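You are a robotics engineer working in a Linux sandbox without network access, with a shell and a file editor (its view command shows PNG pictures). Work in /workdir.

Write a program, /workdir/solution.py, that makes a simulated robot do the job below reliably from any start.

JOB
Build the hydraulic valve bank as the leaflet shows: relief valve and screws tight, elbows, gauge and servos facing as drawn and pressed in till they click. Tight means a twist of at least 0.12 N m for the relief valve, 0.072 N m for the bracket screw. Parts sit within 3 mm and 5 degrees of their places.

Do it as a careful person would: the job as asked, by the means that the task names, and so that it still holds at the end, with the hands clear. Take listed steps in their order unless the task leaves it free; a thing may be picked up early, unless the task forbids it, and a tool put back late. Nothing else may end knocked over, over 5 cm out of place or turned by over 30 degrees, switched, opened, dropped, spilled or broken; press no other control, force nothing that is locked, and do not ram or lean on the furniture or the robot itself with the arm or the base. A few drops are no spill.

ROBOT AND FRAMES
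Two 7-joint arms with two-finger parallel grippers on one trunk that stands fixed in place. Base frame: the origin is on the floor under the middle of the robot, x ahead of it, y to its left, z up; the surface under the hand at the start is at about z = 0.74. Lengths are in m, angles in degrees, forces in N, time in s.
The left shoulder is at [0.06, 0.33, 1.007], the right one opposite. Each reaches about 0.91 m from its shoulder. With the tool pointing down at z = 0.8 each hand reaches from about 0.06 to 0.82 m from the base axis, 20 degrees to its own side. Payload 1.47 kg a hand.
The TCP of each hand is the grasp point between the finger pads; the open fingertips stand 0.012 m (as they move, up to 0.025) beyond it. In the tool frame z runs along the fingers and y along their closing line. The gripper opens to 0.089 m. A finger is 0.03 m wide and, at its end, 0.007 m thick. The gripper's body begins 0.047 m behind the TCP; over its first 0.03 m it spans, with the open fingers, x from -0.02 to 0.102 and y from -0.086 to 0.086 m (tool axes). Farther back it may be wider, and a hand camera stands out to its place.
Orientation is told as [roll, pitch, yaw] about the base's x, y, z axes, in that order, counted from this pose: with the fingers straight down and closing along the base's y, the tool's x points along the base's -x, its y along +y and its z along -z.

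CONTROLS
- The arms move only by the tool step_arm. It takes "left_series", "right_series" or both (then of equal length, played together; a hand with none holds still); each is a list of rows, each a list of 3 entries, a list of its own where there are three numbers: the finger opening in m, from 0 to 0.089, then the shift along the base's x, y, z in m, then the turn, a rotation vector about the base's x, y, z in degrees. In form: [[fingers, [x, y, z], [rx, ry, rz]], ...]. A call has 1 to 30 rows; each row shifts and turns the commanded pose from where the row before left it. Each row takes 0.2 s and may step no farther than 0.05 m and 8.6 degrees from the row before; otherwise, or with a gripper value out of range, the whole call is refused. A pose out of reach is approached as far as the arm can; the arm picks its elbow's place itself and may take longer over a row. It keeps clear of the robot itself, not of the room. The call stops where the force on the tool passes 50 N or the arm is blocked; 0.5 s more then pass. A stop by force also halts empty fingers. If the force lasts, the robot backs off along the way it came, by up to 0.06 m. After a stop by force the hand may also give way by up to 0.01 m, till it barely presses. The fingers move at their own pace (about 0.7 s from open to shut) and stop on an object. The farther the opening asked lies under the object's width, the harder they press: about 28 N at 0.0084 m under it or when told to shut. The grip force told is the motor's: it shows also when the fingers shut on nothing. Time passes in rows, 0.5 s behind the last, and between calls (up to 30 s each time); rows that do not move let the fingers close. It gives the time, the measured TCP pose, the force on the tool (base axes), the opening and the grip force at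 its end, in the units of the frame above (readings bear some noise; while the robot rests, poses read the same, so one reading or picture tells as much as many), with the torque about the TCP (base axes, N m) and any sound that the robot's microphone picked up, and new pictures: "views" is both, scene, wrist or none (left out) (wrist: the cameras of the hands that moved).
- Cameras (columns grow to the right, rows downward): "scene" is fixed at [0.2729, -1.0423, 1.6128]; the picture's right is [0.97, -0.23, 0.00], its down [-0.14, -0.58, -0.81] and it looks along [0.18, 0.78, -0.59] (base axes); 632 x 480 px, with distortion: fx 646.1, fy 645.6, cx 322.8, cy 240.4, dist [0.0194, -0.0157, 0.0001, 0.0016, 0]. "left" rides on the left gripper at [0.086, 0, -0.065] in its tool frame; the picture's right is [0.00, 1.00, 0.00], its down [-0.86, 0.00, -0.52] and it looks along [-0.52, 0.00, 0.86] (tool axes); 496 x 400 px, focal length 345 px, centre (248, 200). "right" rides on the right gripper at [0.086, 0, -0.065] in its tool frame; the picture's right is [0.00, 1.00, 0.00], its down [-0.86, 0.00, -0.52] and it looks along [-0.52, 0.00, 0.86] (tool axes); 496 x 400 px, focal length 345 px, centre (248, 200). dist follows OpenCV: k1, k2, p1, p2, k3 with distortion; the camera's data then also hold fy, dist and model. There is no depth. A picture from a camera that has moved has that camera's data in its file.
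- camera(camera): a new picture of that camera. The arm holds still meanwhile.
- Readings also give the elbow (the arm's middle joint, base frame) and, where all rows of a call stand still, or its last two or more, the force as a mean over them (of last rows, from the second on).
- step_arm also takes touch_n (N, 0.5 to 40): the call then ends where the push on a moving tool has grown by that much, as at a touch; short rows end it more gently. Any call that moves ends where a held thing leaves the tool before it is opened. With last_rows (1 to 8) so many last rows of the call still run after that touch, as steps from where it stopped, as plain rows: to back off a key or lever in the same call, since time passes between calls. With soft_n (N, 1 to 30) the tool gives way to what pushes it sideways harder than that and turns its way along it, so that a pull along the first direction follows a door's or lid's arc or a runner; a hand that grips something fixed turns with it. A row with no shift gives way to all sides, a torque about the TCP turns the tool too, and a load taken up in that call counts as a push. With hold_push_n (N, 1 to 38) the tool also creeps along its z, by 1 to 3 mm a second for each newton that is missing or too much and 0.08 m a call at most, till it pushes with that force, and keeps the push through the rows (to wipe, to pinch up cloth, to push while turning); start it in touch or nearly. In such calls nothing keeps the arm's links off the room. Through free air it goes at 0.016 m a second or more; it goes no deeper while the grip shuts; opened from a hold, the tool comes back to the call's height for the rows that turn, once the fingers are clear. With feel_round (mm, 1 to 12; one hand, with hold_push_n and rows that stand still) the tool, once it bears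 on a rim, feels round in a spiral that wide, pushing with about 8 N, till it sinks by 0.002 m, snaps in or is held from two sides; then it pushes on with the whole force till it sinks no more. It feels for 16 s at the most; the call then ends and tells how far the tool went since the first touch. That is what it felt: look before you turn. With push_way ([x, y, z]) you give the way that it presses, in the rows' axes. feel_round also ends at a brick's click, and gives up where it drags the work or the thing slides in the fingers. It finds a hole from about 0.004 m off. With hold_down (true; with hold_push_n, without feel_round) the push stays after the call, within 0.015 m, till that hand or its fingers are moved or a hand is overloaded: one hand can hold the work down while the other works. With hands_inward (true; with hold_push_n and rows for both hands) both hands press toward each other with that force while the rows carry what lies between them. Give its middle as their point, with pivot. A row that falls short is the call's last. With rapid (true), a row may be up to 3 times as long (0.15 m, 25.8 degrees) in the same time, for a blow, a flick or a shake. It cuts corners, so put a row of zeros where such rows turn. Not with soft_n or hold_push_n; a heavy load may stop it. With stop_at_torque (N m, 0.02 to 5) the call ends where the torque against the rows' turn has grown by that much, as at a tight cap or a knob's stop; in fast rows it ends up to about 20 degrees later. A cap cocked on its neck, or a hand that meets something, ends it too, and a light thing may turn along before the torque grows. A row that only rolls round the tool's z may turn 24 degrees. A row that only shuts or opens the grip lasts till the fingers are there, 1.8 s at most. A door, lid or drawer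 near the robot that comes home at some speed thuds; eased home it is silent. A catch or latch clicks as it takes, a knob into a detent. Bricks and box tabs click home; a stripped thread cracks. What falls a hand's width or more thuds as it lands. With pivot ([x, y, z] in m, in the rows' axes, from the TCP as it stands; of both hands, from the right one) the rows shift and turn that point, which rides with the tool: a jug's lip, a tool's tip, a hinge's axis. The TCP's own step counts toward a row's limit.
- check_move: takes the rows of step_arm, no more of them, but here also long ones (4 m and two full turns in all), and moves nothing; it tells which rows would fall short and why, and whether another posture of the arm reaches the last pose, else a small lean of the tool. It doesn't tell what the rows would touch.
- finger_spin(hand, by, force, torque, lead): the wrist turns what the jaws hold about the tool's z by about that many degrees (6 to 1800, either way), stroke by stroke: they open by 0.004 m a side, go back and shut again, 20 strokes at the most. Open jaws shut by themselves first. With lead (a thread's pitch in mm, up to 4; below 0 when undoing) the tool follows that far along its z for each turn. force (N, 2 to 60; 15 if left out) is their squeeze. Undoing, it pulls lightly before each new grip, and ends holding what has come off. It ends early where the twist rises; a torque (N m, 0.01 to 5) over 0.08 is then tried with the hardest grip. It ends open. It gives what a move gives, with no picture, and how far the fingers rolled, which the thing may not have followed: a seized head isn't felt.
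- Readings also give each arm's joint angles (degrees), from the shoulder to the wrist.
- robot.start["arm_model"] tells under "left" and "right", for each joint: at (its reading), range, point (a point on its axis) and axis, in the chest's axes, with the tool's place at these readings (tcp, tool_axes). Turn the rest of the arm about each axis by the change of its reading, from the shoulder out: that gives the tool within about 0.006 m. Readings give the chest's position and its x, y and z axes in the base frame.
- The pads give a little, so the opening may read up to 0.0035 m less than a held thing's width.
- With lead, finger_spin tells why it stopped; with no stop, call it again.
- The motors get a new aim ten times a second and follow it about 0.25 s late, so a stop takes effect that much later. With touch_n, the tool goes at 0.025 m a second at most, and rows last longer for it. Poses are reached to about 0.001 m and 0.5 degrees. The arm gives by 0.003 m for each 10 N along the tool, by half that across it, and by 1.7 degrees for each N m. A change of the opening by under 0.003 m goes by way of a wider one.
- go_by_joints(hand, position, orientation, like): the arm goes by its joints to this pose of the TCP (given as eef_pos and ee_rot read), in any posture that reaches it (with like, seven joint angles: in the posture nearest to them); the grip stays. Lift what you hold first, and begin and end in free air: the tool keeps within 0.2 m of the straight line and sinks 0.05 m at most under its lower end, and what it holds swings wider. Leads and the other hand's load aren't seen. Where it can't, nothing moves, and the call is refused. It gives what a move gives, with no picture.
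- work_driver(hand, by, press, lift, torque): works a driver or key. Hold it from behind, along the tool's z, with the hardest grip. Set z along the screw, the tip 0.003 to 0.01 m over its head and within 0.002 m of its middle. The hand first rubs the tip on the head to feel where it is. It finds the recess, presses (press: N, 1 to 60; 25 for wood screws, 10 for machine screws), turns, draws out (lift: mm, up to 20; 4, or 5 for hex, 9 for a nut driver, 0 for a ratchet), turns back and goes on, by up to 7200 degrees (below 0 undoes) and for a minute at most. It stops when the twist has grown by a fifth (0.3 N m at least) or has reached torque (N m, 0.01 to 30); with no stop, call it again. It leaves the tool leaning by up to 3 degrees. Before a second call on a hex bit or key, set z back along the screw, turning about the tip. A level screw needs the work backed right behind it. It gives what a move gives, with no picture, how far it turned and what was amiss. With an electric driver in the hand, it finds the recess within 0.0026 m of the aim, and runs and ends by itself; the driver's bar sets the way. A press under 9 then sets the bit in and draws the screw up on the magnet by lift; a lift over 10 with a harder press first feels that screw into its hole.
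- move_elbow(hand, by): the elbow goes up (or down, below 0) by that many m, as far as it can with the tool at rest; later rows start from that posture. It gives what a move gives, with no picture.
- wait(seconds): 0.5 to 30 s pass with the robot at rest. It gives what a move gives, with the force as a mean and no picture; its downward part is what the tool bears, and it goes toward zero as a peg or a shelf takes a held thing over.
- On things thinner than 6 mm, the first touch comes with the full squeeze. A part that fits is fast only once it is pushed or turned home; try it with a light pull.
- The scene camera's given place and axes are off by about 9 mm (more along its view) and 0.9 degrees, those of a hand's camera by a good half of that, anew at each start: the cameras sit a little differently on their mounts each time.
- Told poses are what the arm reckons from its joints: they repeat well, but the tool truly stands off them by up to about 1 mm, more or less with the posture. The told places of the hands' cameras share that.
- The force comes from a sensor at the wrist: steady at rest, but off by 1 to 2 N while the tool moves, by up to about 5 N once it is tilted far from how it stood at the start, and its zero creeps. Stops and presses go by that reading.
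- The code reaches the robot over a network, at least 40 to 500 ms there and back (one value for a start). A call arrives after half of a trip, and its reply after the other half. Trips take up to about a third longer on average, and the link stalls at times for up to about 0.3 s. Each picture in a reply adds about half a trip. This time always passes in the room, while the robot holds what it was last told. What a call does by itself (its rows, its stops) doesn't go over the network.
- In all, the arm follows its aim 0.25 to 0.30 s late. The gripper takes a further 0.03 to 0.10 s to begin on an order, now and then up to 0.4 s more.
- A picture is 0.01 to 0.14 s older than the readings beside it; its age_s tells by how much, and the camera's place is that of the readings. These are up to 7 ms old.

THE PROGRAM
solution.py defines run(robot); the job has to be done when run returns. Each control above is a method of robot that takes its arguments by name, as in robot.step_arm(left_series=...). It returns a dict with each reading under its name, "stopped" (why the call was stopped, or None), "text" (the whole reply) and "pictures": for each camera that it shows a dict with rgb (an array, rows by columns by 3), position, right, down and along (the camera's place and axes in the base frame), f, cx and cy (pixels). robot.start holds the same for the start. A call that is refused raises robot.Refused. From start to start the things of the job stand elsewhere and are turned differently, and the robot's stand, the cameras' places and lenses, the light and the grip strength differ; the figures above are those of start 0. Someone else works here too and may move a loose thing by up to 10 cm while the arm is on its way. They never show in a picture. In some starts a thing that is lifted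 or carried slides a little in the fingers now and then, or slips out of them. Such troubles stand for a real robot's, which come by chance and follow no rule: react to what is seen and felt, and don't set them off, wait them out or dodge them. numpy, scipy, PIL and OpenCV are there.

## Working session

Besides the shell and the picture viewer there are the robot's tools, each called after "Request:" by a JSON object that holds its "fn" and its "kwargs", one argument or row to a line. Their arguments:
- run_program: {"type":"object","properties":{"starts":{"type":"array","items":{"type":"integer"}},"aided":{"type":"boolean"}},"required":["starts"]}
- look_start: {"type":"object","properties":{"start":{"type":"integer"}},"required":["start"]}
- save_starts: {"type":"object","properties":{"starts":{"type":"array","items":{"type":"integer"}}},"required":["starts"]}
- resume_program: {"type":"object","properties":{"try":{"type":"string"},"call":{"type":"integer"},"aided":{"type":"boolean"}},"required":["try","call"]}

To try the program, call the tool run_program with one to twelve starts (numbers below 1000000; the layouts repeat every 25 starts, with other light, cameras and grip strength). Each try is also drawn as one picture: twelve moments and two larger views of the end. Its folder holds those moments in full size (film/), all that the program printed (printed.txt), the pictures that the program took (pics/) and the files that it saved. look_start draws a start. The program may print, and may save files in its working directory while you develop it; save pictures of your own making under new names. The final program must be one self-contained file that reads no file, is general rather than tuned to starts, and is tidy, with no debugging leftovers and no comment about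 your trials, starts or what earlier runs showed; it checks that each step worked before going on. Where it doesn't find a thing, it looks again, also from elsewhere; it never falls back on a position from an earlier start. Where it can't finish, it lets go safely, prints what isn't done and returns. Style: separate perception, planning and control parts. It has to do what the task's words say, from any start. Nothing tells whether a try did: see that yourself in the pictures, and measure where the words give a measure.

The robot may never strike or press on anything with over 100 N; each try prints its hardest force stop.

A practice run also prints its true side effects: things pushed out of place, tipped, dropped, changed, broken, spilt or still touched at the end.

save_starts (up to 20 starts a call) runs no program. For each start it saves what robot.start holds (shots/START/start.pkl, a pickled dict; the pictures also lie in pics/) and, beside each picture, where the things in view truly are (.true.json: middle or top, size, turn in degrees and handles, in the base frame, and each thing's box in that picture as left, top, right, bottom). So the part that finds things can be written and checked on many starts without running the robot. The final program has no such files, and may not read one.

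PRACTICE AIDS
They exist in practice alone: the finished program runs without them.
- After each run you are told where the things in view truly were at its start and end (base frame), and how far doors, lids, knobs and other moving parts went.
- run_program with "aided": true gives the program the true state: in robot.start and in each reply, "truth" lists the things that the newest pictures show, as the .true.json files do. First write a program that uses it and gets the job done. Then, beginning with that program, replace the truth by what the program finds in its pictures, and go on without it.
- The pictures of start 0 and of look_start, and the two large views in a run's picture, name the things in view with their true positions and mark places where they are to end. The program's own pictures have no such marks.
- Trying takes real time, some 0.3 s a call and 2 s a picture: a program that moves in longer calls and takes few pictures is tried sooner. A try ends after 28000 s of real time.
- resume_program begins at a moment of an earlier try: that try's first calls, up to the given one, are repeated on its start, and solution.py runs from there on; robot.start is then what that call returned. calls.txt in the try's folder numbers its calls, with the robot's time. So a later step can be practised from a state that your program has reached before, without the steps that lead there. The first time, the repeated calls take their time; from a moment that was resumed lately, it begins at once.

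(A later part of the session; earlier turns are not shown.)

View /workdir/tmp/a.png

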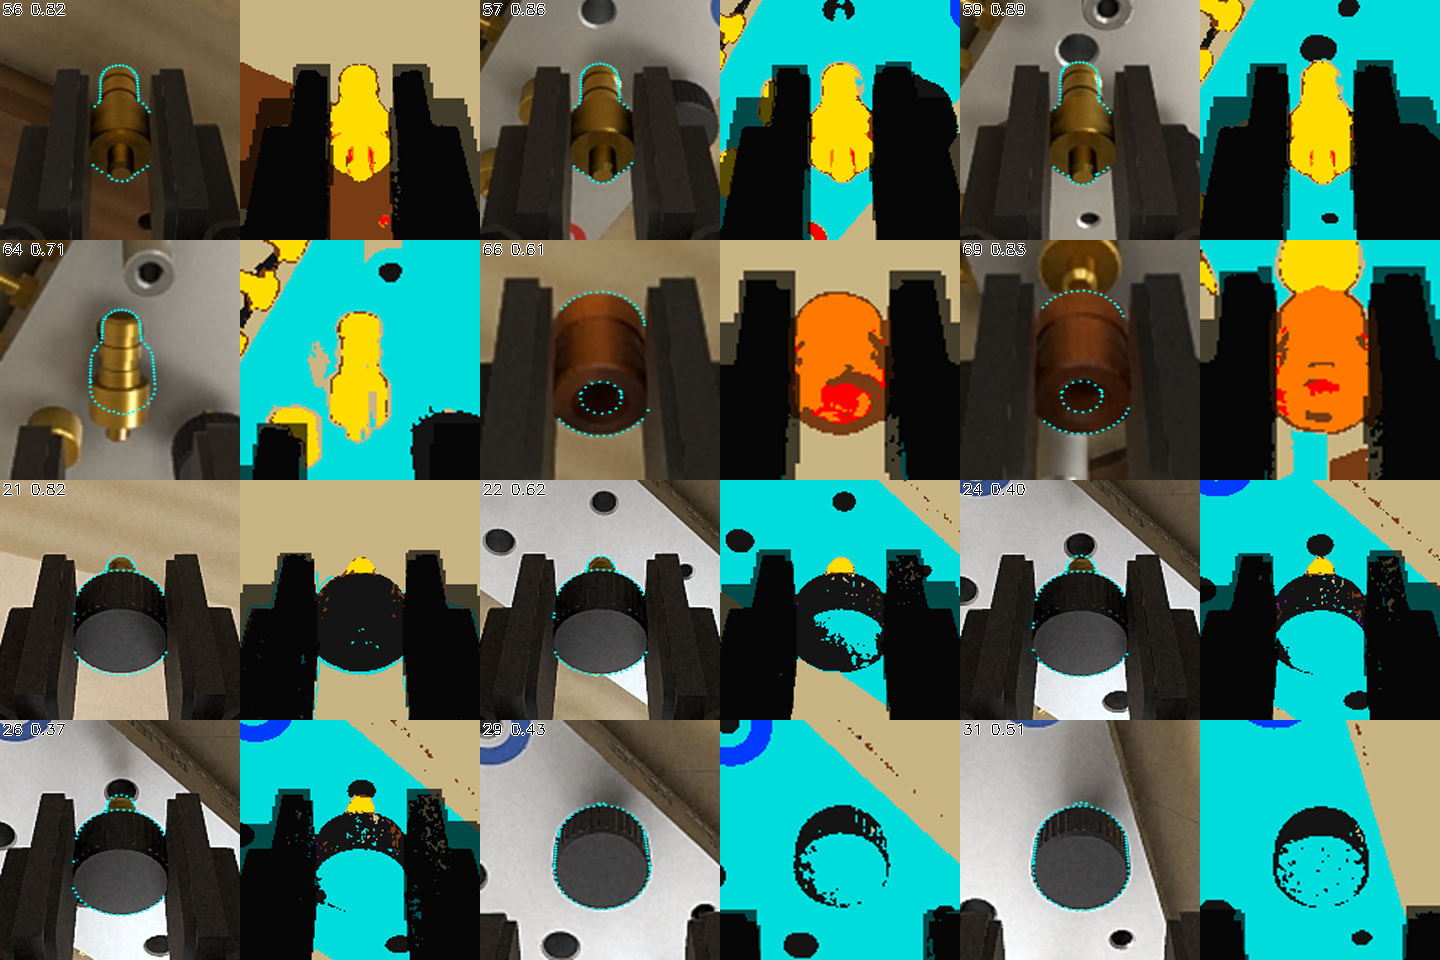

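```bash
cd /workdir && wc -l src/* && cat src/f_control.py
```

```text
   84 src/a_geometry.py
  213 src/b_models.py
  327 src/c_views.py
  290 src/d_search.py
  481 src/e_planning.py
  381 src/f_control.py
 1776 total

# ======================================================================================
# Control
# ======================================================================================

LOOKING_WIDTH = 60 * MM
RETREAT = 45 * MM
MOST_STEPS = 40


class Arm:
    """One arm with its gripper and its camera."""

    def __init__(self, robot, side):
        self.robot, self.side = robot, side
        self.chain, self.camera = Chain(robot.start, side), Camera()
        self.held = None  # the part between the fingers, with its pose in the tool's frame
        self.hold = None
        self.clicked = False
        self.note(robot.start)
        self.opening = min(self.gap, 0.089)

    @property
    def stance(self):
        return Stance(self.side, self.tool, self.joints)

    def note(self, reply, may_stop=False):
        """Takes in a reply's readings, and tells whether the call was stopped."""
        rotation = Rotation.from_euler("xyz", reply[f"{self.side}_ee_rot"], degrees=True).as_matrix()
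        self.tool = pose(rotation @ TOOL_DOWN, reply[f"{self.side}_eef_pos"])
        self.joints, self.gap = np.array(reply[f"{self.side}_joint angles"]), reply[f"{self.side}_finger_gap"]
        self.stopped = reply.get("stopped") or ""
        self.clicked |= any(sound in reply.get("text", "") for sound in ("snap", "click"))
        if self.held and self.gap < min(3 * MM, self.hold.width / 3):
            self.held = None
            raise Mishap("the part has slipped out of the fingers")
        if self.stopped and not may_stop:
            raise Mishap(self.stopped)
        return bool(self.stopped)

    def steps(self, shift, twist, count, **options):
        """Shifts and turns the tool in equal rows, and tells whether it was stopped on the way."""
        row = [float(self.opening), np.divide(shift, count).tolist(), np.divide(twist, count).tolist()]
        return any(self.note(self.robot.step_arm(**{f"{self.side}_series": [row] * min(30, left)}, **options), bool(options))
                   for left in range(count, 0, -30))

    def move(self, goal, stride=0.025, **options):
        """Goes straight to a pose."""
        shift, twist = goal[:3, 3] - self.tool[:3, 3], np.degrees(rotvec(goal[:3, :3] @ self.tool[:3, :3].T))
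        return self.steps(shift, twist, int(max(norm(shift) / stride, norm(twist) / 6)) + 1, **options)

    def rise(self, height, stride=0.015, **options):
        return self.move(shifted(self.tool, height * Z), stride, **options)

    def swing(self, joints):
        """Goes by the joints to a posture."""
        tool = self.chain.forward(joints[None])[0][0]
        angles = Rotation.from_matrix(tool[:3, :3] @ TOOL_DOWN).as_euler("xyz", degrees=True)
        self.note(self.robot.go_by_joints(hand=self.side, position=tool[:3, 3].tolist(), orientation=angles.tolist(), like=joints.tolist()))

    def set_fingers(self, opening):
        if abs(opening - self.opening) > MM:
            self.opening = opening
            self.steps((0, 0, 0), (0, 0, 0), 1)

    def picture(self):
        return View(self.camera, self.robot.camera(camera=self.side)["pictures"][self.side], self.tool, self.gap)

    def look(self):
        return self.picture().develop()

    def calibrate(self):
        views = []
        for opening in (0.02, 0.05, 0.089):
            self.set_fingers(opening)
            views.append(self.picture())
        self.camera.calibrate(views)

    def take(self, part, hold):
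        """Comes down on a part from over it and shuts the fingers on it."""
        goal = part.pose @ hold.tool
        if self.move(shifted(goal, 16 * MM * Z), 5 * MM, touch_n=6) or (
                self.move(goal, 2 * MM, touch_n=4) and self.tool[2, 3] > goal[2, 3] + 2 * MM):
            raise Mishap(f"the fingers met something on the way to the {part.kind.name}")
        if not self.stopped and norm(goal[:3, 3] - self.tool[:3, 3]) > 0.6 * MM:
            self.move(goal, touch_n=4)
        short = apply(inverse(self.tool), goal[:3, 3]) * [1, 0, 1]
        self.set_fingers(0)
        if self.gap < 3 * MM or (not hold.rough and not -4 * MM < self.gap - hold.width < 2 * MM):
            self.set_fingers(hold.width + PLAY)
            raise Mishap(f"the fingers did not shut squarely on the {part.kind.name}")
        return Thing(part.kind, shifted(inverse(hold.tool), short))

    def let_go(self, width):
        self.held = None
        self.set_fingers(width + PLAY)
        self.rise(RETREAT)

    def spin(self, **options):
        """Screws in what is between the fingers, and tells whether it has come tight."""
        self.note(self.robot.finger_spin(hand=self.side, **options), True)
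        self.opening = self.gap
        return "rose to the torque" in self.stopped


class Job:
    """Fills the seats one by one. One arm works at a time; the other waits at its side of the bench."""

    def __init__(self, robot):
        self.robot = robot
        self.arms = {side: Arm(robot, side) for side in ("left", "right")}
        self.arm = self.arms["right"]
        self.bench = Workbench()
        self.surveys = 0
        self.placed = None     # the part that stands in the seat in hand
        self.fast = False      # it has clicked or come tight
        self.last_seen = None  # where a part was when it went missing

    def planner(self, moved=None):
        return Planner(self.bench, {side: arm.chain for side, arm in self.arms.items()}, moved)

    # Getting about

    def travel(self, goal, width):
        """Takes an arm to a stance over whatever is in the way. It arrives with its fingers open for a width."""
        if goal.side != self.arm.side:
            self.park()
            self.arm = self.arms[goal.side]
        arm, planner = self.arm, self.planner()
        load = apply(arm.held.pose, arm.held.kind.shape.corners) if arm.held else np.zeros((1, 3))
        for refusals in range(4):
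            for via, postures in itertools.islice(planner.routes(arm.stance, goal, width, load), refusals, refusals + 1):
                if norm(via[:3, 3] - arm.tool[:3, 3]) > 2 * MM:
                    arm.move(via)
                arm.set_fingers(0 if arm.held else width + PLAY)
                try:
                    for joints in postures:
                        arm.swing(joints)
                except self.robot.Refused:
                    break
                if norm(goal.tool[:3, 3] - arm.tool[:3, 3]) > 8 * MM:
                    arm.move(goal.tool)
                return
        raise Mishap("there is no free way for the arm")

    def park(self):
        self.travel(self.planner().stance(self.arm.side, survey_poses(self.arm.chain)[-1]), LOOKING_WIDTH)

    # Looking

    def survey(self):
        """Looks the whole bench over with both cameras."""
        views, planner = [], self.planner()
        for side in sorted(self.arms, key=lambda name: name != self.arm.side):
            own = []
            for tool in survey_poses(self.arms[side].chain, self.surveys):
                with contextlib.suppress(Mishap):
                    self.travel(planner.stance(side, tool), 0.089 - PLAY)
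                    if not (own or self.surveys):
                        self.arm.calibrate()
                    own.append(self.arm.picture())
            if not self.surveys:
                self.arm.camera.learn_bench(own)
            views += [view.develop() for view in own]
        self.surveys += 1
        self.bench.survey(views)

    def inspect(self, point, distance=0.15, earlier=()):
        """Two views of a place from different sides, counting an earlier one."""
        views = list(earlier)
        while len(views) < 2:
            arms = [self.arm] + [arm for arm in self.arms.values() if arm is not self.arm and not views]
            self.travel(self.planner().viewpoint(point, distance, {arm.side: arm.joints for arm in arms}, views), LOOKING_WIDTH)
            views.append(self.arm.look())
        return views

    def examine(self, part):
        """Finds out from close by how a part lies."""
        views = self.inspect(part.middle, 0.13 + part.kind.shape.radius)
        self.bench.loose.remove(part)
        self.last_seen = part.middle
        for found in self.bench.search(part.kind, views):
            found.sure, found.failures = norm(found.middle - part.middle) < 0.04, part.failures

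    def look_for(self, kind):
        """Looks for a missing part round where it was last seen, or else all over the bench."""
        if self.last_seen is None:
            self.survey()
        else:
            point, self.last_seen = np.r_[self.last_seen[:2], TABLE], None
            self.bench.search(kind, self.inspect(point, 0.3))

    def follow_block(self, views, part):
        """Finds the block again in views that show a part before it."""
        if not self.bench.follow_block([view.behind(part.kind.shape, part.pose) for view in views]):
            raise Mishap("the block is not where it was")

    def watch_held(self):
        """A view of the held part, whose pose in the fingers is found anew."""
        view = self.arm.look()
        found = find_held(self.arm.held, view, 4)
        if found.merit > 0.3:
            self.arm.held = found
        return view

    # Handling

    def pick(self, part, seat):
        planner = self.planner(part)
        stance, hold = planner.grasp(part, seat, self.arm.side)
        self.travel(planner.hover(stance, hold.width, ((45, 30), (25, 35), (0, 45), (0, 30))), hold.width)
        arm, views = self.arm, [self.arm.look()]
        found = follow(part, self.bench.cleared(views, part), FLAT, apart=False)
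        part.failures, part.sure = part.failures + 1, False
        if found.merit < LEAST_MERIT:
            raise Mishap(f"the {part.kind.name} is not where it was")
        part.pose = found.pose
        try:
            arm.held, arm.hold = arm.take(part, hold), hold
            self.bench.loose.remove(part)
        finally:
            self.last_seen = part.middle
            arm.rise(RETREAT, 0.01)
        self.watch_held()

    def deliver(self, seat):
        """Takes the held part to its seat or, if it can't get there in this hold, to a better place on the bench."""
        arm = self.arm
        hold = replace(arm.hold, tool=inverse(arm.held.pose))
        seating = self.planner().seating(arm.side, seat, hold)
        if seating:
            self.insert(seat, *seating)
        else:
            self.lay_down(seat)

    def lay_down(self, seat):
        arm, planner = self.arm, self.planner()
        part = Thing(arm.held.kind, arm.tool @ arm.held.pose)
        part.pose = planner.laying(arm.side, part, seat, replace(arm.hold, tool=inverse(arm.held.pose)))
        goal = part.pose @ inverse(arm.held.pose)
        self.travel(planner.hover(planner.stance(arm.side, goal), arm.hold.width, ((0, 35), (0, 20))), arm.hold.width)
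        if not arm.move(shifted(goal, 6 * MM * Z), 5 * MM, touch_n=4):
            arm.move(shifted(goal, -3 * MM * Z), 1.5 * MM, touch_n=2.5)
        self.bench.loose.append(part)
        arm.let_go(arm.hold.width)

    def insert(self, seat, angle, rise):
        """Lowers the held part into its seat by sight and by feel, and lets it go at the height `rise` or where it stops."""
        arm, fitting, planner = self.arm, FITTINGS[seat.kind], self.planner()

        def aim(height):
            return shifted(self.bench.seat_pose(seat) @ pose(turn(Z, angle)), height * Z) @ inverse(arm.held.pose)

        def has_entered():
            return arm.tool[2, 3] < aim((fitting.depth + fitting.let_go[1]) / 2 * MM)[2, 3]

        offsets = [(0, fitting.depth + above - rise / MM) for above in (35, 25, 15)]
        self.travel(planner.hover(planner.stance(arm.side, aim(rise)), arm.hold.width, offsets), arm.hold.width)
        try:
            for above in (12, 5, 2):
                self.follow_block([self.watch_held()], Thing(seat.kind, arm.tool @ arm.held.pose))
                arm.move(aim((fitting.depth + above) * MM), 4 * MM, touch_n=4)
            arm.move(aim(rise - MM), 1.5 * MM, touch_n=3)
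            if not has_entered():
                arm.steps((0, 0, 0), (0, 0, 0), 2, hold_push_n=8, feel_round=4, push_way=[0, 0, -1])
            if not has_entered():
                raise Mishap(f"the {seat.name} did not go in")
        except Mishap:
            arm.rise(25 * MM)
            raise
        self.placed, self.fast = Thing(seat.kind, arm.tool @ arm.held.pose), False
        self.bench.loose.append(self.placed)
        arm.let_go(arm.hold.width)

    def find_placed(self, seat, views):
        """Finds the part in its seat anew. Returns how far it has to be turned, or None if it isn't seen there."""
        self.follow_block(views, self.placed)
        found = find_seated(seat.kind, self.bench.seat_pose(seat), views)
        if found.merit > LEAST_MERIT and seat.kind is GAUGE:
            found = read_dial(found, views)
        if not found or found.merit < LEAST_MERIT:
            return None
        self.placed.pose = pose(upright(found.pose[:3, :3]), found.pose[:3, 3])
        return wrap(heading(self.bench.block.pose[:3, 0]) - heading(found.pose[:3, 0]))

    def check(self, seat):
        """Looks at the part in its seat, and works on it if it isn't finished."""
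        fitting, views = FITTINGS[seat.kind], [self.arm.look()]
        steep = angle_between(views[0].eye - self.placed.middle, Z) < 55 and views[0].sees(self.placed.middle)
        angle = self.find_placed(seat, views) if steep else None
        if angle is None:
            views = self.inspect(self.placed.middle, earlier=views[:steep])
            angle = self.find_placed(seat, views)
        if angle is None:
            self.bench.loose.remove(self.placed)
            self.last_seen, self.placed = self.placed.middle, None
            self.bench.search(seat.kind, views)
            raise Mishap(f"the {seat.name} is not in its seat")
        if not fitting.last_grip or (self.fast and (fitting.twist or abs(angle) < 2.5)):
            self.bench.loose.remove(self.placed)
            self.bench.fit(seat, pose(position=np.multiply(seat.place, MM)))
            self.placed = None
        else:
            self.fasten(seat, angle)

    def fasten(self, seat, angle):
        """Takes the part in its seat from straight above, to turn it by an angle and press it in, or to screw it tight."""
        fitting, planner = FITTINGS[seat.kind], self.planner(self.placed)
        sweep = np.linspace(-135, 135, 19) if fitting.twist else np.linspace(0, angle, 9)
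        stance, hold = planner.last_grip(self.placed, sweep, self.arm.side)
        self.travel(planner.hover(stance, hold.width, ((0, 45), (0, 35), (0, 25))), hold.width)
        arm, angle = self.arm, self.find_placed(seat, [self.arm.look()])
        if angle is None:
            raise Mishap(f"the {seat.name} can't be made out")
        if seat.kind.round:
            hold.tool = pose(self.placed.pose[:3, :3].T @ stance.tool[:3, :3], hold.tool[:3, 3])
        try:
            arm.take(self.placed, hold)
            if fitting.twist:
                self.fast = any(arm.spin(by=900, force=15, torque=fitting.twist, lead=fitting.lead) for _ in range(4))
            else:
                arm.clicked = False
                if fitting.swivels:
                    arm.steps((0, 0, 0), angle * Z, int(abs(angle) / 8) + 1)
                if not self.fast:
                    arm.rise(self.bench.seat_pose(seat)[2, 3] - self.placed.pose[2, 3] - 7 * MM, MM, touch_n=14)
                    self.fast = arm.clicked
        finally:
            arm.let_go(hold.width)

    # The job

    def step(self, seat):
        """Does the next thing that a seat needs, by what is known now."""
        parts = parts_for(seat, self.bench)
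        if self.arm.held:
            self.deliver(seat)
        elif self.placed:
            self.check(seat)
        elif not parts:
            self.look_for(seat.kind)
        elif not parts[0].sure:
            self.examine(parts[0])
        else:
            self.pick(parts[0], seat)

    def fill(self, seat):
        """Works on a seat till it is finished, and tells whether it is."""
        for _ in range(MOST_STEPS):
            try:
                self.step(seat)
            except Mishap as mishap:
                print(f"{seat.name}: {mishap}")
            if seat in self.bench.fitted:
                return True
        return False

    def build(self):
        for self.arm in self.arms.values():
            self.park()
        while not self.bench.block and self.surveys < 3:
            self.survey()
        while self.bench.block and len(self.bench.fitted) < len(SEATS) and self.fill(next_seat(self.bench)):
            pass

    def leave(self):
        """Puts down what is held, takes the hand away and tells what is left undone."""
        with contextlib.suppress(Mishap):
            if self.arm.held:
                self.lay_down(next_seat(self.bench))
            self.park()
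        undone = [seat.name for seat in SEATS if seat not in self.bench.fitted]
        print("Not done: " + ", ".join(undone) if undone else "The valve bank is built.")


def run(robot):
    job = Job(robot)
    try:
        job.build()
    finally:
        job.leave()
```

```bash
cd /workdir && cat src/e_planning.py
```

```text
# ======================================================================================
# Planning
# ======================================================================================

class Mishap(Exception):
    """A step did not work, and has to be tried anew."""


@dataclass(eq=False)
class Fitting:
    """How a kind of part is held and fitted. Lengths are in mm, heights count from its seat."""
    grips: tuple        # each: the middle between the pads, the closing axis, the width
    depth: float        # it begins to enter at this height,
    let_go: tuple       # and may be let go between these two
    last_grip: tuple = ()  # for pressing or tightening: axis, width, height of the fingertips
    swivels: bool = True   # it goes in facing any way
    twist: float = 0.0     # N m to tighten with
    lead: float = 0.0

    @property
    def clicks(self):
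        return bool(self.last_grip) and not self.twist

    @property
    def turns(self):
        return np.arange(-180, 180, 15) if self.swivels else np.zeros(1)


ELBOW_FITTING = Fitting((((0, -4.55, 11.7), Y, 20.9), ((0, -4.55, 14), Y, 20.9), ((0, 0, 12), X, 11.8)), 10, (0, 5.5),
                        (X, 11.8, 9))
FITTINGS = {
    RELIEF: Fitting((((0, 0, 14.5), Y, 22.4),), 8, (3.3, 4.8), (Y, 22.4, 8.5), twist=0.14, lead=1.0),
    SPOOL: Fitting((((0, 0, 6), Y, 14.6),), 16, (0, 10)),
    COUPLING: Fitting((((0, 0, 9), Y, 14.8), ((0, 0, 12), Y, 14.8)), 5.7, (0, 2)),
    GAUGE: Fitting((((0, 0, 13), Y, 27.6),), 9, (0, 5), (Y, 27.6, 10)),
    RED_ELBOW: ELBOW_FITTING,
    BLUE_ELBOW: ELBOW_FITTING,
    PLATE: Fitting((((0, 0, 2), Y, 47.2), ((0, -0.4, 2), X, 55.2)), 4.5, (0, 0), swivels=False),
    SCREW: Fitting((((0, 0, 2), Y, 9),), 12, (5, 8), (Y, 9, 0.9), twist=0.085, lead=0.8),
    SERVO: Fitting((((0, 0, 12.5), Y, 29.4), ((0, 0, 16), Y, 29.4), ((0, 0, 14), X, 14.7)), 8.2, (0, 3),
                   (Y, 29.4, 2.6), swivels=False)}
PLAY = 7 * MM
STEEPEST = 67
# Where a part may sit on the pads: across the finger, and how far behind its tip.
PAD_PLACES = ((0, 7), (0, 5), (0, 3.5), (8, 6), (-8, 6), (11, 4.5), (-11, 4.5), (-12.5, 4), (-13, 3))


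@dataclass(eq=False)
class Hold:
    """A way to hold a part: the tool's pose in the part's frame, and the width between the pads."""
    tool: np.ndarray
    width: float
    cost: float = 0.0
    rough: bool = False


def hold_at(middle, axis, width, slant, across, behind):
    """The hold that comes at a part `slant` degrees off its top."""
    forward = turn(axis, slant) @ -Z
    rotation = np.transpose([np.cross(axis, forward), axis, forward])
    place = np.multiply(middle, MM) - rotation @ [across * MM, 0, finger_reach(width * MM) - behind * MM]
    return Hold(pose(rotation, place), width * MM, 8 / min(FINGER_HALF_WIDTH - abs(across), behind) + abs(across) / 15)


@functools.cache
def skin_of(kind):
    return kind.shape.skin(max(1.5 * MM, kind.shape.radius / 40))


@functools.cache
def holds_for(kind):
    """All the holds in which nothing but the pads meets a part."""
    holds, margin = [], max(0.5 * MM, kind.shape.radius / 50)
    slants = [0] + [s * a for a in (10, 20, 25, 30, 40, 50, 65, 90, 115, 130, 150) for s in (-1, 1)] + [180]
    for middle, axis, width in FITTINGS[kind].grips:
        hand = Shape(finger_solids(width * MM + 4 * margin) + HAND_BODY.solids[:1])
        for side, slant, place in itertools.product((1,) if kind.round else (1, -1), slants, PAD_PLACES):
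            hold = hold_at(middle, side * axis, width, slant, *place)
            points = apply(inverse(hold.tool), skin_of(kind))
            if hand.depth_inside(points[abs(points[:, 1]) > hold.width / 2 + 1.5 * margin]).max(initial=-1) < -margin:
                holds.append(hold)
    return holds


def rough_holds(thing):
    """Holds at any heading, on whatever stands out of a part as it lies. They only serve to get it out of a tight spot."""
    holds, points = [], apply(thing.pose, skin_of(thing.kind)) - thing.middle
    for yaw, tilt in itertools.product(range(0, 360, 15), (0, -20, 20)):
        rotation = turn(Z, yaw) @ turn(Y, tilt) @ TOOL_DOWN
        x, y, z = (points @ rotation).T
        for across, depth in itertools.product(np.array([0, -8, 8, -13, 13]) * MM, np.array([5, 7, 9, 12, 16]) * MM):
            covered = (abs(x - across) < 14 * MM) & (z < z.min() + depth - MM)
            if covered.sum() > 8:
                low, high = y[covered].min(), y[covered].max()
                one, other = (np.c_[x, z][covered & (abs(y - face) < 0.7 * MM)] for face in (low, high))
                skew, width = norm(one[:, None] - other).min() / (high - low + MM), np.ceil((high - low) / (2 * MM)) * 2 * MM
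                if skew < 0.4 and 4 * MM < width < 0.07:
                    place = thing.middle + rotation @ [across, (low + high) / 2, z.min() + depth - finger_reach(width)]
                    cost = 10 * skew + 20 * MM / depth + (abs(across) + abs(one[:, 0].mean() + other[:, 0].mean())) / (8 * MM)
                    holds.append(Hold(inverse(thing.pose) @ pose(rotation, place), width, cost, rough=True))
    return holds


@functools.cache
def hand_points(width):
    """Points on the fingers as they open from a width, and points on the rest of the hand."""
    solids = finger_solids(width + PLAY)
    fingers = np.vstack([Shape(solids[0:2] + solids[4:6]).skin(4 * MM), Shape(finger_solids(width)[::4]).skin(4 * MM)])
    return fingers, np.vstack([Shape(solids[2:4] + solids[6:8]).skin(10 * MM), HAND_BODY.skin(12 * MM)])


def turned_about(kind, where):
    """The poses in which a part takes up the same room."""
    if not kind.round:
        return where[None]
    level = heading(where[2, :3]) if abs(where[2, 2]) < 0.98 else 0
    return where @ pose(turn(Z, level + np.arange(0, 360, 15)))


class Chain:
    """Kinematics of one arm. Joint angles are in degrees, one posture to a row."""

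    STIFFNESS = np.array([0, 0, 1.0, 0, 0.15, 0, 0])

    def __init__(self, start, side):
        model = start["arm_model"][side]
        chest = pose(np.transpose(start["chest axes"]), start["chest position"])
        self.at = np.array(model["at"])
        self.low, self.high = np.transpose(model["range"]) + np.array([[8, 8, 8, 36, 8, 8, 8], [-8] * 7])
        self.points = apply(chest, model["point"])
        self.axes = np.array(model["axis"]) @ chest[:3, :3].T
        self.tool = chest @ pose(np.transpose(model["tool_axes"]), model["tcp"])
        self.shoulder = self.points[1]

    def forward(self, joints):
        """The tool's poses, and a point on each joint and its axis."""
        link = np.tile(np.eye(4), (len(joints), 1, 1))
        points, axes = [], []
        for i, (point, axis) in enumerate(zip(self.points, self.axes)):
            points.append(apply(link, point))
            axes.append(link[:, :3, :3] @ axis)
            rotation = turn(axis, joints[:, i] - self.at[i])
            link = link @ pose(rotation, point - rotation @ point)
        return link @ self.tool, np.stack(points, 1), np.stack(axes, 1)

    def forearm(self, joints):
        """Middles of balls that cover the arm from the elbow to the wrist."""
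        _, points, axes = self.forward(joints)
        along = points[:, 3, None] + np.linspace(0, 1, 8)[:, None] * (points[:, 5] - points[:, 3])[:, None]
        return np.concatenate([along, points[:, 5, None] + [[-0.035], [0.035]] * axes[:, 5, None]], 1)

    def strain(self, joints):
        """How far postures are from an easy one: elbow up, wrist straight, no joint near its end."""
        room = np.minimum(joints - self.low, self.high - joints)
        return (self.STIFFNESS * np.radians(joints) ** 2).sum(-1) + 1.5 * (np.clip(1 - room / 25, 0, 1) ** 2).sum(-1)

    def follow(self, goals, joints, rounds=16, spin=False):
        """Postures near `joints` that reach the goals, and which of them do. With `spin` the last joint may wrap round."""
        joints = np.array(joints, float)
        for i in range(rounds + 1):
            tool, points, axes = self.forward(joints)
            twist = rotvec(goals[..., :3, :3] @ np.swapaxes(tool[:, :3, :3], 1, 2))
            error = np.hstack([goals[..., :3, 3] - tool[:, :3, 3], 0.2 * twist])
            if i == rounds:
                return joints, (norm(error) < MM) & (abs(joints[:, 6]) <= self.high[6])
            motion = np.concatenate([np.cross(axes, tool[:, None, :3, 3] - points), 0.2 * axes], 2)
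            jacobian = np.swapaxes(motion, 1, 2)
            inverse_jacobian = motion @ np.linalg.inv(jacobian @ motion + 1e-4 * np.eye(6))
            crowding = np.clip(1 - (joints - self.low) / 25, 0, 1) - np.clip(1 - (self.high - joints) / 25, 0, 1)
            ease = (crowding - self.STIFFNESS * np.radians(joints)) * 0.3 * (spin and i < rounds - 5)
            step = ease + (inverse_jacobian @ (error[..., None] - jacobian @ ease[..., None]))[..., 0]
            joints += np.degrees(step * np.minimum(1, 0.6 / np.maximum(abs(step[:, :6]).max(1, keepdims=True), 1e-9)))
            joints[:, :6] = np.clip(joints[:, :6], self.low[:6], self.high[:6])
            joints[:, 6] = wrap(joints[:, 6]) if spin else joints[:, 6]

    def postures(self, goals):
        """Several postures for each goal, and their strain; it is endless for those that fall short."""
        wrists = ((0, 60), (0, -30), (80, 60), (-80, 60), (150, 40), (-150, 40))
        seeds = np.tile([[0.0, 20, 0, 90, roll, bend, 0] for roll, bend in wrists], (len(goals), 1))
        goals = goals.repeat(len(wrists), 0)
        seeds[:, 0] = heading(apply(goals, -0.25 * Z) - self.shoulder)
        tool, _, axes = self.forward(seeds)
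        off = np.swapaxes(tool[:, :3, :3], 1, 2) @ goals[:, :3, :3]
        roll = np.arctan2(off[:, 1, 0] - off[:, 0, 1], off[:, 0, 0] + off[:, 1, 1])
        seeds[:, 6] = np.degrees(roll) * np.sign((axes[:, 6] * tool[:, :3, 2]).sum(1))
        joints, reached = self.follow(goals, seeds, 20, spin=True)
        return joints.reshape(-1, len(wrists), 7), np.where(reached, self.strain(joints), np.inf).reshape(-1, len(wrists))


class Obstacles:
    """The heights over the bench, widened by several margins."""

    MARGINS = (1, 3, 6, 9, 14)
    TIGHTNESS = np.array([np.inf, 2.5, 0.7, 0])
    LINK_RADIUS = 48

    def __init__(self, heights):
        cv2.circle(heights, np.int32(plan_cells(np.zeros(3), MM)).tolist(), 140, 1.2, -1)
        self.for_links = cv2.dilate(heights, np.ones((2 * self.LINK_RADIUS - 9,) * 2))
        layers = []
        for step in np.diff((0,) + self.MARGINS):
            layers.append(cv2.dilate(layers[-1] if layers else heights, cv2.getStructuringElement(cv2.MORPH_ELLIPSE, (2 * step + 1,) * 2)))
        self.for_fingers, self.for_body = np.dstack(layers[:3]), np.dstack(layers[2:])

    @staticmethod
    def room(layers, points, above):
        """How many of the margins each set of points keeps."""
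        return (points[..., 2:] - above > lookup(layers, plan_cells(points, MM))).all(-2).sum(-1)

    def tightness(self, tools, width, above=0.0):
        """What it costs to have the hand at these poses; it is endless where the hand doesn't fit."""
        fingers, body = map(np.float32, hand_points(width))
        rooms = np.zeros(len(tools), int)
        tips = box((-15.7, 15.7), (-width / 2 / MM - 9, width / 2 / MM + 9), (0, finger_reach(width) / MM), DARK).corners
        hopeful = np.flatnonzero(apply(tools, tips)[..., 2].min(1) > TABLE)
        for batch in np.array_split(hopeful, 1 + len(hopeful) // 200):
            rooms[batch] = self.room(self.for_fingers, apply(np.float32(tools[batch]), fingers), 0.8 * MM + above)
            batch = batch[rooms[batch] > 0]
            rooms[batch] = np.minimum(rooms[batch], self.room(self.for_body, apply(np.float32(tools[batch]), body), 4 * MM + above))
        return self.TIGHTNESS[rooms]

    def clear_of(self, balls):
        return (balls[..., 2] - self.LINK_RADIUS * MM > lookup(self.for_links, plan_cells(balls, MM))).all(-1)

    def in_sight(self, eyes, point):
        """Which eyes have a point in plain view."""
        line = point + np.linspace(0.25, 1, 30)[:, None] * (eyes - point)[:, None]
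        return self.room(self.for_fingers, line, 0) > 0


@dataclass(eq=False)
class Stance:
    """A pose of the tool, and a posture of one arm that reaches it."""
    side: str
    tool: np.ndarray
    joints: np.ndarray


def camera_at(eye, bearing, pitch):
    """The tool's pose with its camera at `eye`, looking `pitch` degrees off straight down toward a bearing."""
    rotation = turn(Z, bearing + 180) @ turn(Y, CAMERA_PITCH + pitch) @ TOOL_DOWN
    return pose(rotation, eye - rotation @ CAMERA_PLACE)


def survey_poses(chain, again=0):
    """Poses from which one hand's camera sees its half of the bench; each time `again` they are a little different."""
    own = np.sign(chain.shoulder[1])
    shift = turn(Z, 135 * again) @ X * 0.04 * bool(again)
    spots = [(0.48, 0.35, 1.12, 0), (0.48, 0.08, 1.12, 0), (0.70, 0.08, 1.12, 0), (0.70, 0.35, 1.12, 0), (0.70, 0.62, 1.12, 0),
             (0.52, 0.16, 1.28, 25), (0.50, 0.52, 1.28, 25), (0.22, 0.73, 1.12, 0), (0.40, 0.62, 1.15, 0)]
    eyes = np.array(spots)[:, :3] * [1, own, 1] + shift
    return camera_at(eyes, heading(eyes - chain.shoulder), np.array(spots)[:, 3])


class Planner:
    """Chooses hands, holds and ways for the bench as it stands, without the thing that is being moved."""

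    def __init__(self, bench, chains, moved=None):
        self.bench, self.chains = bench, chains
        self.obstacles = Obstacles(bench.heights(moved))

    def reach(self, side, tools):
        """The strain of reaching each pose with the forearm clear, and the posture for it."""
        chain = self.chains[side]
        alike = np.round(np.c_[tools[:, :3, [0, 2]].reshape(-1, 6) * 20, tools[:, :3, 3] * 60])
        _, first, group = np.unique(alike, axis=0, return_index=True, return_inverse=True)
        joints, strain = chain.postures(tools[first])
        strain[~self.obstacles.clear_of(chain.forearm(joints.reshape(-1, 7))).reshape(strain.shape)] = np.inf
        return strain.min(1)[group], joints[np.arange(len(first)), strain.argmin(1)][group]

    def stance(self, side, tool):
        strain, joints = self.reach(side, tool[None])
        if np.isinf(strain[0]):
            raise Mishap("a pose is out of reach")
        return Stance(side, tool, joints[0])

    def costs(self, places, holds, sides, rises=(0,), wanted=True):
        """For each hand, what it costs to hold a part in each of some places in each way; and how high it can be let go."""
        tools = places[:, None] @ np.array([hold.tool for hold in holds])
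        widths = np.array([hold.width for hold in holds])
        slant = angle_between(tools[..., :3, 2], -Z)
        open_ = (slant < STEEPEST) & (abs(tools[..., 2, 1]) < 0.72) & wanted
        costs, heights = np.full(slant.shape, np.inf), np.zeros(slant.shape)
        for width, rise in itertools.product(np.unique(widths), rises):
            chosen = open_ & (widths == width) & np.isinf(costs)
            heights[chosen] = rise
            costs[chosen] = self.obstacles.tightness(shifted(tools[chosen], rise * Z), width) + (rise - rises[0]) / (3 * MM)
        costs += 2 * (slant / 60) ** 2 + 6 * tools[..., 2, 1] ** 2
        by_side, fits = {side: costs.copy() for side in sides}, np.isfinite(costs)
        for side in sides if fits.any() else ():
            by_side[side][fits] += self.reach(side, tools[fits])[0]
        return by_side, heights

    def seat_costs(self, seat, holds, sides):
        """As `costs`, for each of the turns that a part may have in its seat."""
        low, high = FITTINGS[seat.kind].let_go
        places = self.bench.seat_pose(seat) @ pose(turn(Z, FITTINGS[seat.kind].turns))
        return self.costs(places, holds, sides, np.linspace(low, high, 1 + int((high - low) / 1.3)) * MM)

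    def free_spots(self, near):
        """Places on the bench with room to put a part down, the handiest first."""
        taken = self.obstacles.for_fingers[::2, ::2, 0] > TABLE + MM
        room = cv2.distanceTransform(np.uint8(~taken) & filled(self.bench.outline), cv2.DIST_L2, 5) * PLAN_CELL
        worth = np.where(room > 0.03, np.minimum(room, 0.06) * 8 - norm(PLAN - near[:2]) - 1.5 * np.clip(PLAN[..., 0] - 0.6, 0, 1), -9)
        for _ in range(10):
            if worth.max() > -9:
                spot = PLAN[np.unravel_index(worth.argmax(), worth.shape)]
                worth[norm(PLAN - spot) < 0.09] = -9
                yield np.r_[spot, 0]

    def halfway(self, thing, seat, holds, taking):
        """Where to put a part down so that it can be fitted from there: the cost, hand, hold and pose.

        `taking` tells for each hand what it costs to have the part in each of `holds`.
        """
        kind, later = thing.kind, holds_for(thing.kind)
        fitting = {side: costs.min(0) for side, costs in self.seat_costs(seat, later, self.chains)[0].items()}
        fittable, least = np.isfinite(np.min(list(fitting.values()), 0)), np.min(list(taking.values()), 0)
        takable = np.isfinite(least) & (least <= np.sort(least)[:10 if holds[0].rough else 120].max())
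        rests = [thing.pose[2, :3]] if holds[0].rough else [(1, 0, 0) if up[0] and kind.round else up for up in kind.rests[:3]]
        best, good = (np.inf,), 0
        for spot in self.free_spots((thing.middle + self.bench.block.middle) / 2):
            places = shifted(resting(kind, rests, 30, kind.floors[-1]), spot)
            turns = np.array([turned_about(kind, where) for where in places])
            shape = turns.shape[:2] + (-1,)
            puts = self.costs(turns.reshape(-1, 4, 4), holds, taking, np.array([0, 1.5, 3]) * MM, takable)[0]
            takes = self.costs(turns.reshape(-1, 4, 4), later, self.chains, wanted=fittable)[0]
            onward = np.min([(takes[side] + fitting[side]).reshape(shape).min((1, 2)) for side in takes], 0)
            for side in taking:
                costs = (puts[side] + taking[side]).reshape(shape) + np.minimum(onward, 40)[:, None, None]
                place, variant, hold = np.unravel_index(costs.argmin(), costs.shape)
                best = min(best, (costs.min(), side, hold, turns[place, variant]), key=lambda choice: choice[0])
            good += best[0] < 40 or holds[0].rough
            if good == 3:
                break
        return best

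    def grasp(self, thing, seat, handy):
        """How to pick a part up: the stance and the hold. The hand that is `handy` is preferred."""
        for holds in (holds_for(thing.kind), None):
            places = turned_about(thing.kind, thing.pose) if holds else thing.pose[None]
            holds = holds or rough_holds(thing)
            taking = self.costs(places, holds, self.chains)[0] if holds else {}
            for side in taking:
                taking[side] += [hold.cost + 0.5 * (side != handy) for hold in holds]
                taking[side] += 3 * (thing.kind is GAUGE) * abs(places[:, None, :3, 0] @ thing.pose[:3, 1])
            least = {side: costs.min(0) for side, costs in taking.items()}
            if np.isinf(list(least.values())).all():
                continue
            choices = [(np.inf,)]
            if not holds[0].rough:
                for side, costs in self.seat_costs(seat, holds, self.chains)[0].items():
                    totals = least[side] + costs.min(0)
                    choices.append((totals.min() + 3, side, totals.argmin()))
            if min(choices)[0] > 16:
                choices.append(self.halfway(thing, seat, holds, least)[:3])
            self.note = min(choices) #DBG
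            if np.isfinite(min(choices)[0]):
                _, side, hold = min(choices)
                tool = places[taking[side][:, hold].argmin()] @ holds[hold].tool
                return self.stance(side, tool), replace(holds[hold], tool=inverse(thing.pose) @ tool)
        raise Mishap(f"there is no way to take hold of the {thing.kind.name}")

    def seating(self, side, seat, hold):
        """For a held part, its turn in the seat and the height at which to let it go; None if it can't get there."""
        costs, rises = self.seat_costs(seat, [hold], [side])
        turns = FITTINGS[seat.kind].turns
        costs = costs[side][:, 0] + abs(turns) / 90 * FITTINGS[seat.kind].clicks
        return (turns[costs.argmin()], rises[costs.argmin(), 0]) if np.isfinite(costs.min()) and not hold.rough else None

    def laying(self, side, thing, seat, hold):
        """The pose on the bench for a held part."""
        best = self.halfway(thing, seat, [hold], {side: np.zeros(1)})
        if np.isinf(best[0]):
            raise Mishap(f"there is no room to put the {thing.kind.name} down")
        return best[3]

    def last_grip(self, thing, sweep, handy):
        """The stance and the hold in which to work a part from straight above, turning it through the angles of `sweep`."""
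        axis, width, tips = FITTINGS[thing.kind].last_grip
        holds = [hold_at((0, 0, tips + 1), side * axis, width, 0, 0, 1) for side in (1, -1)]
        tools = (turned_about(thing.kind, thing.pose)[:, None] @ np.array([hold.tool for hold in holds])).reshape(-1, 4, 4)
        swept = [self.obstacles.tightness(tools @ pose(turn(Z, -angle)), width * MM, -0.5 * MM) for angle in sweep]
        costs = self.obstacles.tightness(tools, width * MM, -0.5 * MM) + np.minimum(swept, 20).mean(0)
        totals = {}
        for side, chain in self.chains.items():
            strain, joints = self.reach(side, tools)
            rolls = joints[:, 6, None] + np.outer(chain.forward(joints)[2][:, 6, 2], sweep)
            totals[side] = costs + strain + 0.5 * (side != handy) + np.clip(abs(rolls).max(1) - chain.high[6], 0, None) / 5
        side = min(totals, key=lambda name: totals[name].min())
        if np.isinf(totals[side].min()):
            raise Mishap(f"the {thing.kind.name} can't be reached from above")
        tool = tools[totals[side].argmin()]
        return self.stance(side, tool), Hold(inverse(thing.pose) @ tool, width * MM)

    def hover(self, stance, width, offsets):
        """The stance at the first of some offsets (mm back along the fingers, mm up) that is free and within reach."""
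        chain = self.chains[stance.side]
        tools = shifted(stance.tool, np.array(offsets) @ [-stance.tool[:3, 2], Z] * MM)
        joints, reached = chain.follow(tools, np.tile(stance.joints, (len(tools), 1)))
        free = reached & np.isfinite(self.obstacles.tightness(tools, width))
        if not free.any():
            raise Mishap("there is no room over the place")
        return Stance(stance.side, tools[free.argmax()], joints[free.argmax()])

    def viewpoint(self, point, distance, now, earlier=()):
        """A stance from which to see a point, from another side than the earlier views. `now` has each free arm's posture."""
        bearings, pitches = np.meshgrid(np.arange(0, 360, 30), (-CAMERA_PITCH, -15, 0, 25))
        ways = turn(Z, bearings.ravel()) @ turn(Y, -pitches.ravel()) @ -Z
        eyes = np.vstack([point - ways * distance, point - ways * (distance + 0.07)])
        tools = camera_at(eyes, np.tile(bearings.ravel(), 2), np.tile(pitches.ravel(), 2))
        costs = self.obstacles.tightness(tools, 60 * MM, 10 * MM) + 20 * (norm(eyes - point) - distance)
        costs += 8 * ~self.obstacles.in_sight(eyes, point) + angle_between(eyes - point, Z) / 60
        for view in earlier:
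            costs += np.clip(40 - angle_between(eyes - point, view.eye - point), 0, 40) / 6
        choices = []
        for order, (side, posture) in enumerate(now.items()):
            strain, joints = self.reach(side, tools)
            totals = costs + strain + abs(joints - posture).max(1) / 120 + 3 * order
            choices.append((totals.min(), Stance(side, tools[totals.argmin()], joints[totals.argmin()])))
        cost, stance = min(choices, key=lambda choice: choice[0])
        if np.isinf(cost):
            raise Mishap("a place can't be looked at")
        return stance

    def routes(self, start, goal, width, load):
        """Ways from one stance to another, the lowest first: a pose to rise to, and postures to pass.

        `load` has points on the held part, in the tool's frame.
        """
        chain = self.chains[start.side]
        ends, postures = np.array([start.tool, goal.tool]), np.array([start.joints, goal.joints])
        inward = unit((chain.shoulder - ends[:, :3, 3]) * [1, 1, 0])

        def is_clear(joints, margin):
            tools = chain.forward(joints)[0]
            return (self.obstacles.tightness(tools, width, margin).max() < 3 - margin / (3 * MM)
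                    and self.obstacles.clear_of(chain.forearm(joints)).all()
                    and self.obstacles.room(self.obstacles.for_body, apply(tools, load), margin).min() > 0)

        for level, drawn_in in itertools.product(TABLE + np.array([0, 0.09, 0.12, 0.16, 0.21, 0.27, 0.33, 0.4]), (0, 0.4)):
            rises = np.clip(level - ends[:, 2, 3], 0, None)[:, None]
            vias = shifted(ends, rises * (Z + drawn_in * inward))
            joints, reached = chain.follow(vias, postures)
            reached |= rises[:, 0] == 0
            steps = 3 + int(abs(joints[1] - joints[0]) @ [0.7, 0.7, 0.5, 0.5, 0.25, 0.25, 0.12])
            path = np.linspace(*joints, steps)
            slants = np.linspace(postures, joints, 8)[1:].reshape(-1, 7)
            if reached.all() and is_clear(path, 8 * MM) and (not drawn_in or is_clear(slants, 0)):
                yield vias[0], self.legs(chain, path)

    def legs(self, chain, path):
        """Postures on a path between which the tool keeps near the straight line."""
        places = chain.forward(path)[0][:, :3, 3]
        bulge = norm(places - np.linspace(places[0], places[-1], len(path))).max()
        if len(path) < 5 or (bulge < 0.08 and places[:, 2].min() > places[[0, -1], 2].min() - 0.02):
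            return [path[-1]]
        return self.legs(chain, path[:len(path) // 2 + 1]) + self.legs(chain, path[len(path) // 2:])


def leaning_side(servo):
    """A servo that lies on its side goes in with the hand leaning toward one end of the block: +1 or -1."""
    return np.round(servo.pose[2, 0])


def next_seat(bench):
    """The seat to fill next. The servos' are taken from such an end that the hand always leans over an empty one."""
    seats = [seat for seat in SEATS if seat not in bench.fitted]
    if seats[0].kind is not SERVO:
        return seats[0]
    taken = sum(seat.place[0] for seat in bench.fitted if seat.kind is SERVO)
    way = -taken or sum(leaning_side(thing) for thing in bench.loose if thing.kind is SERVO)
    return min(seats, key=lambda seat: way * seat.place[0])


def parts_for(seat, bench):
    """The loose parts that would do for a seat, the best first."""
    way = -np.sign(sum(other.place[0] for other in [seat, *bench.fitted] if other.kind is SERVO))
    return sorted((thing for thing in bench.loose if thing.kind is seat.kind), key=lambda thing: (
        thing.failures, way * leaning_side(thing), norm(thing.middle - bench.seat_pose(seat)[:3, 3])))
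```

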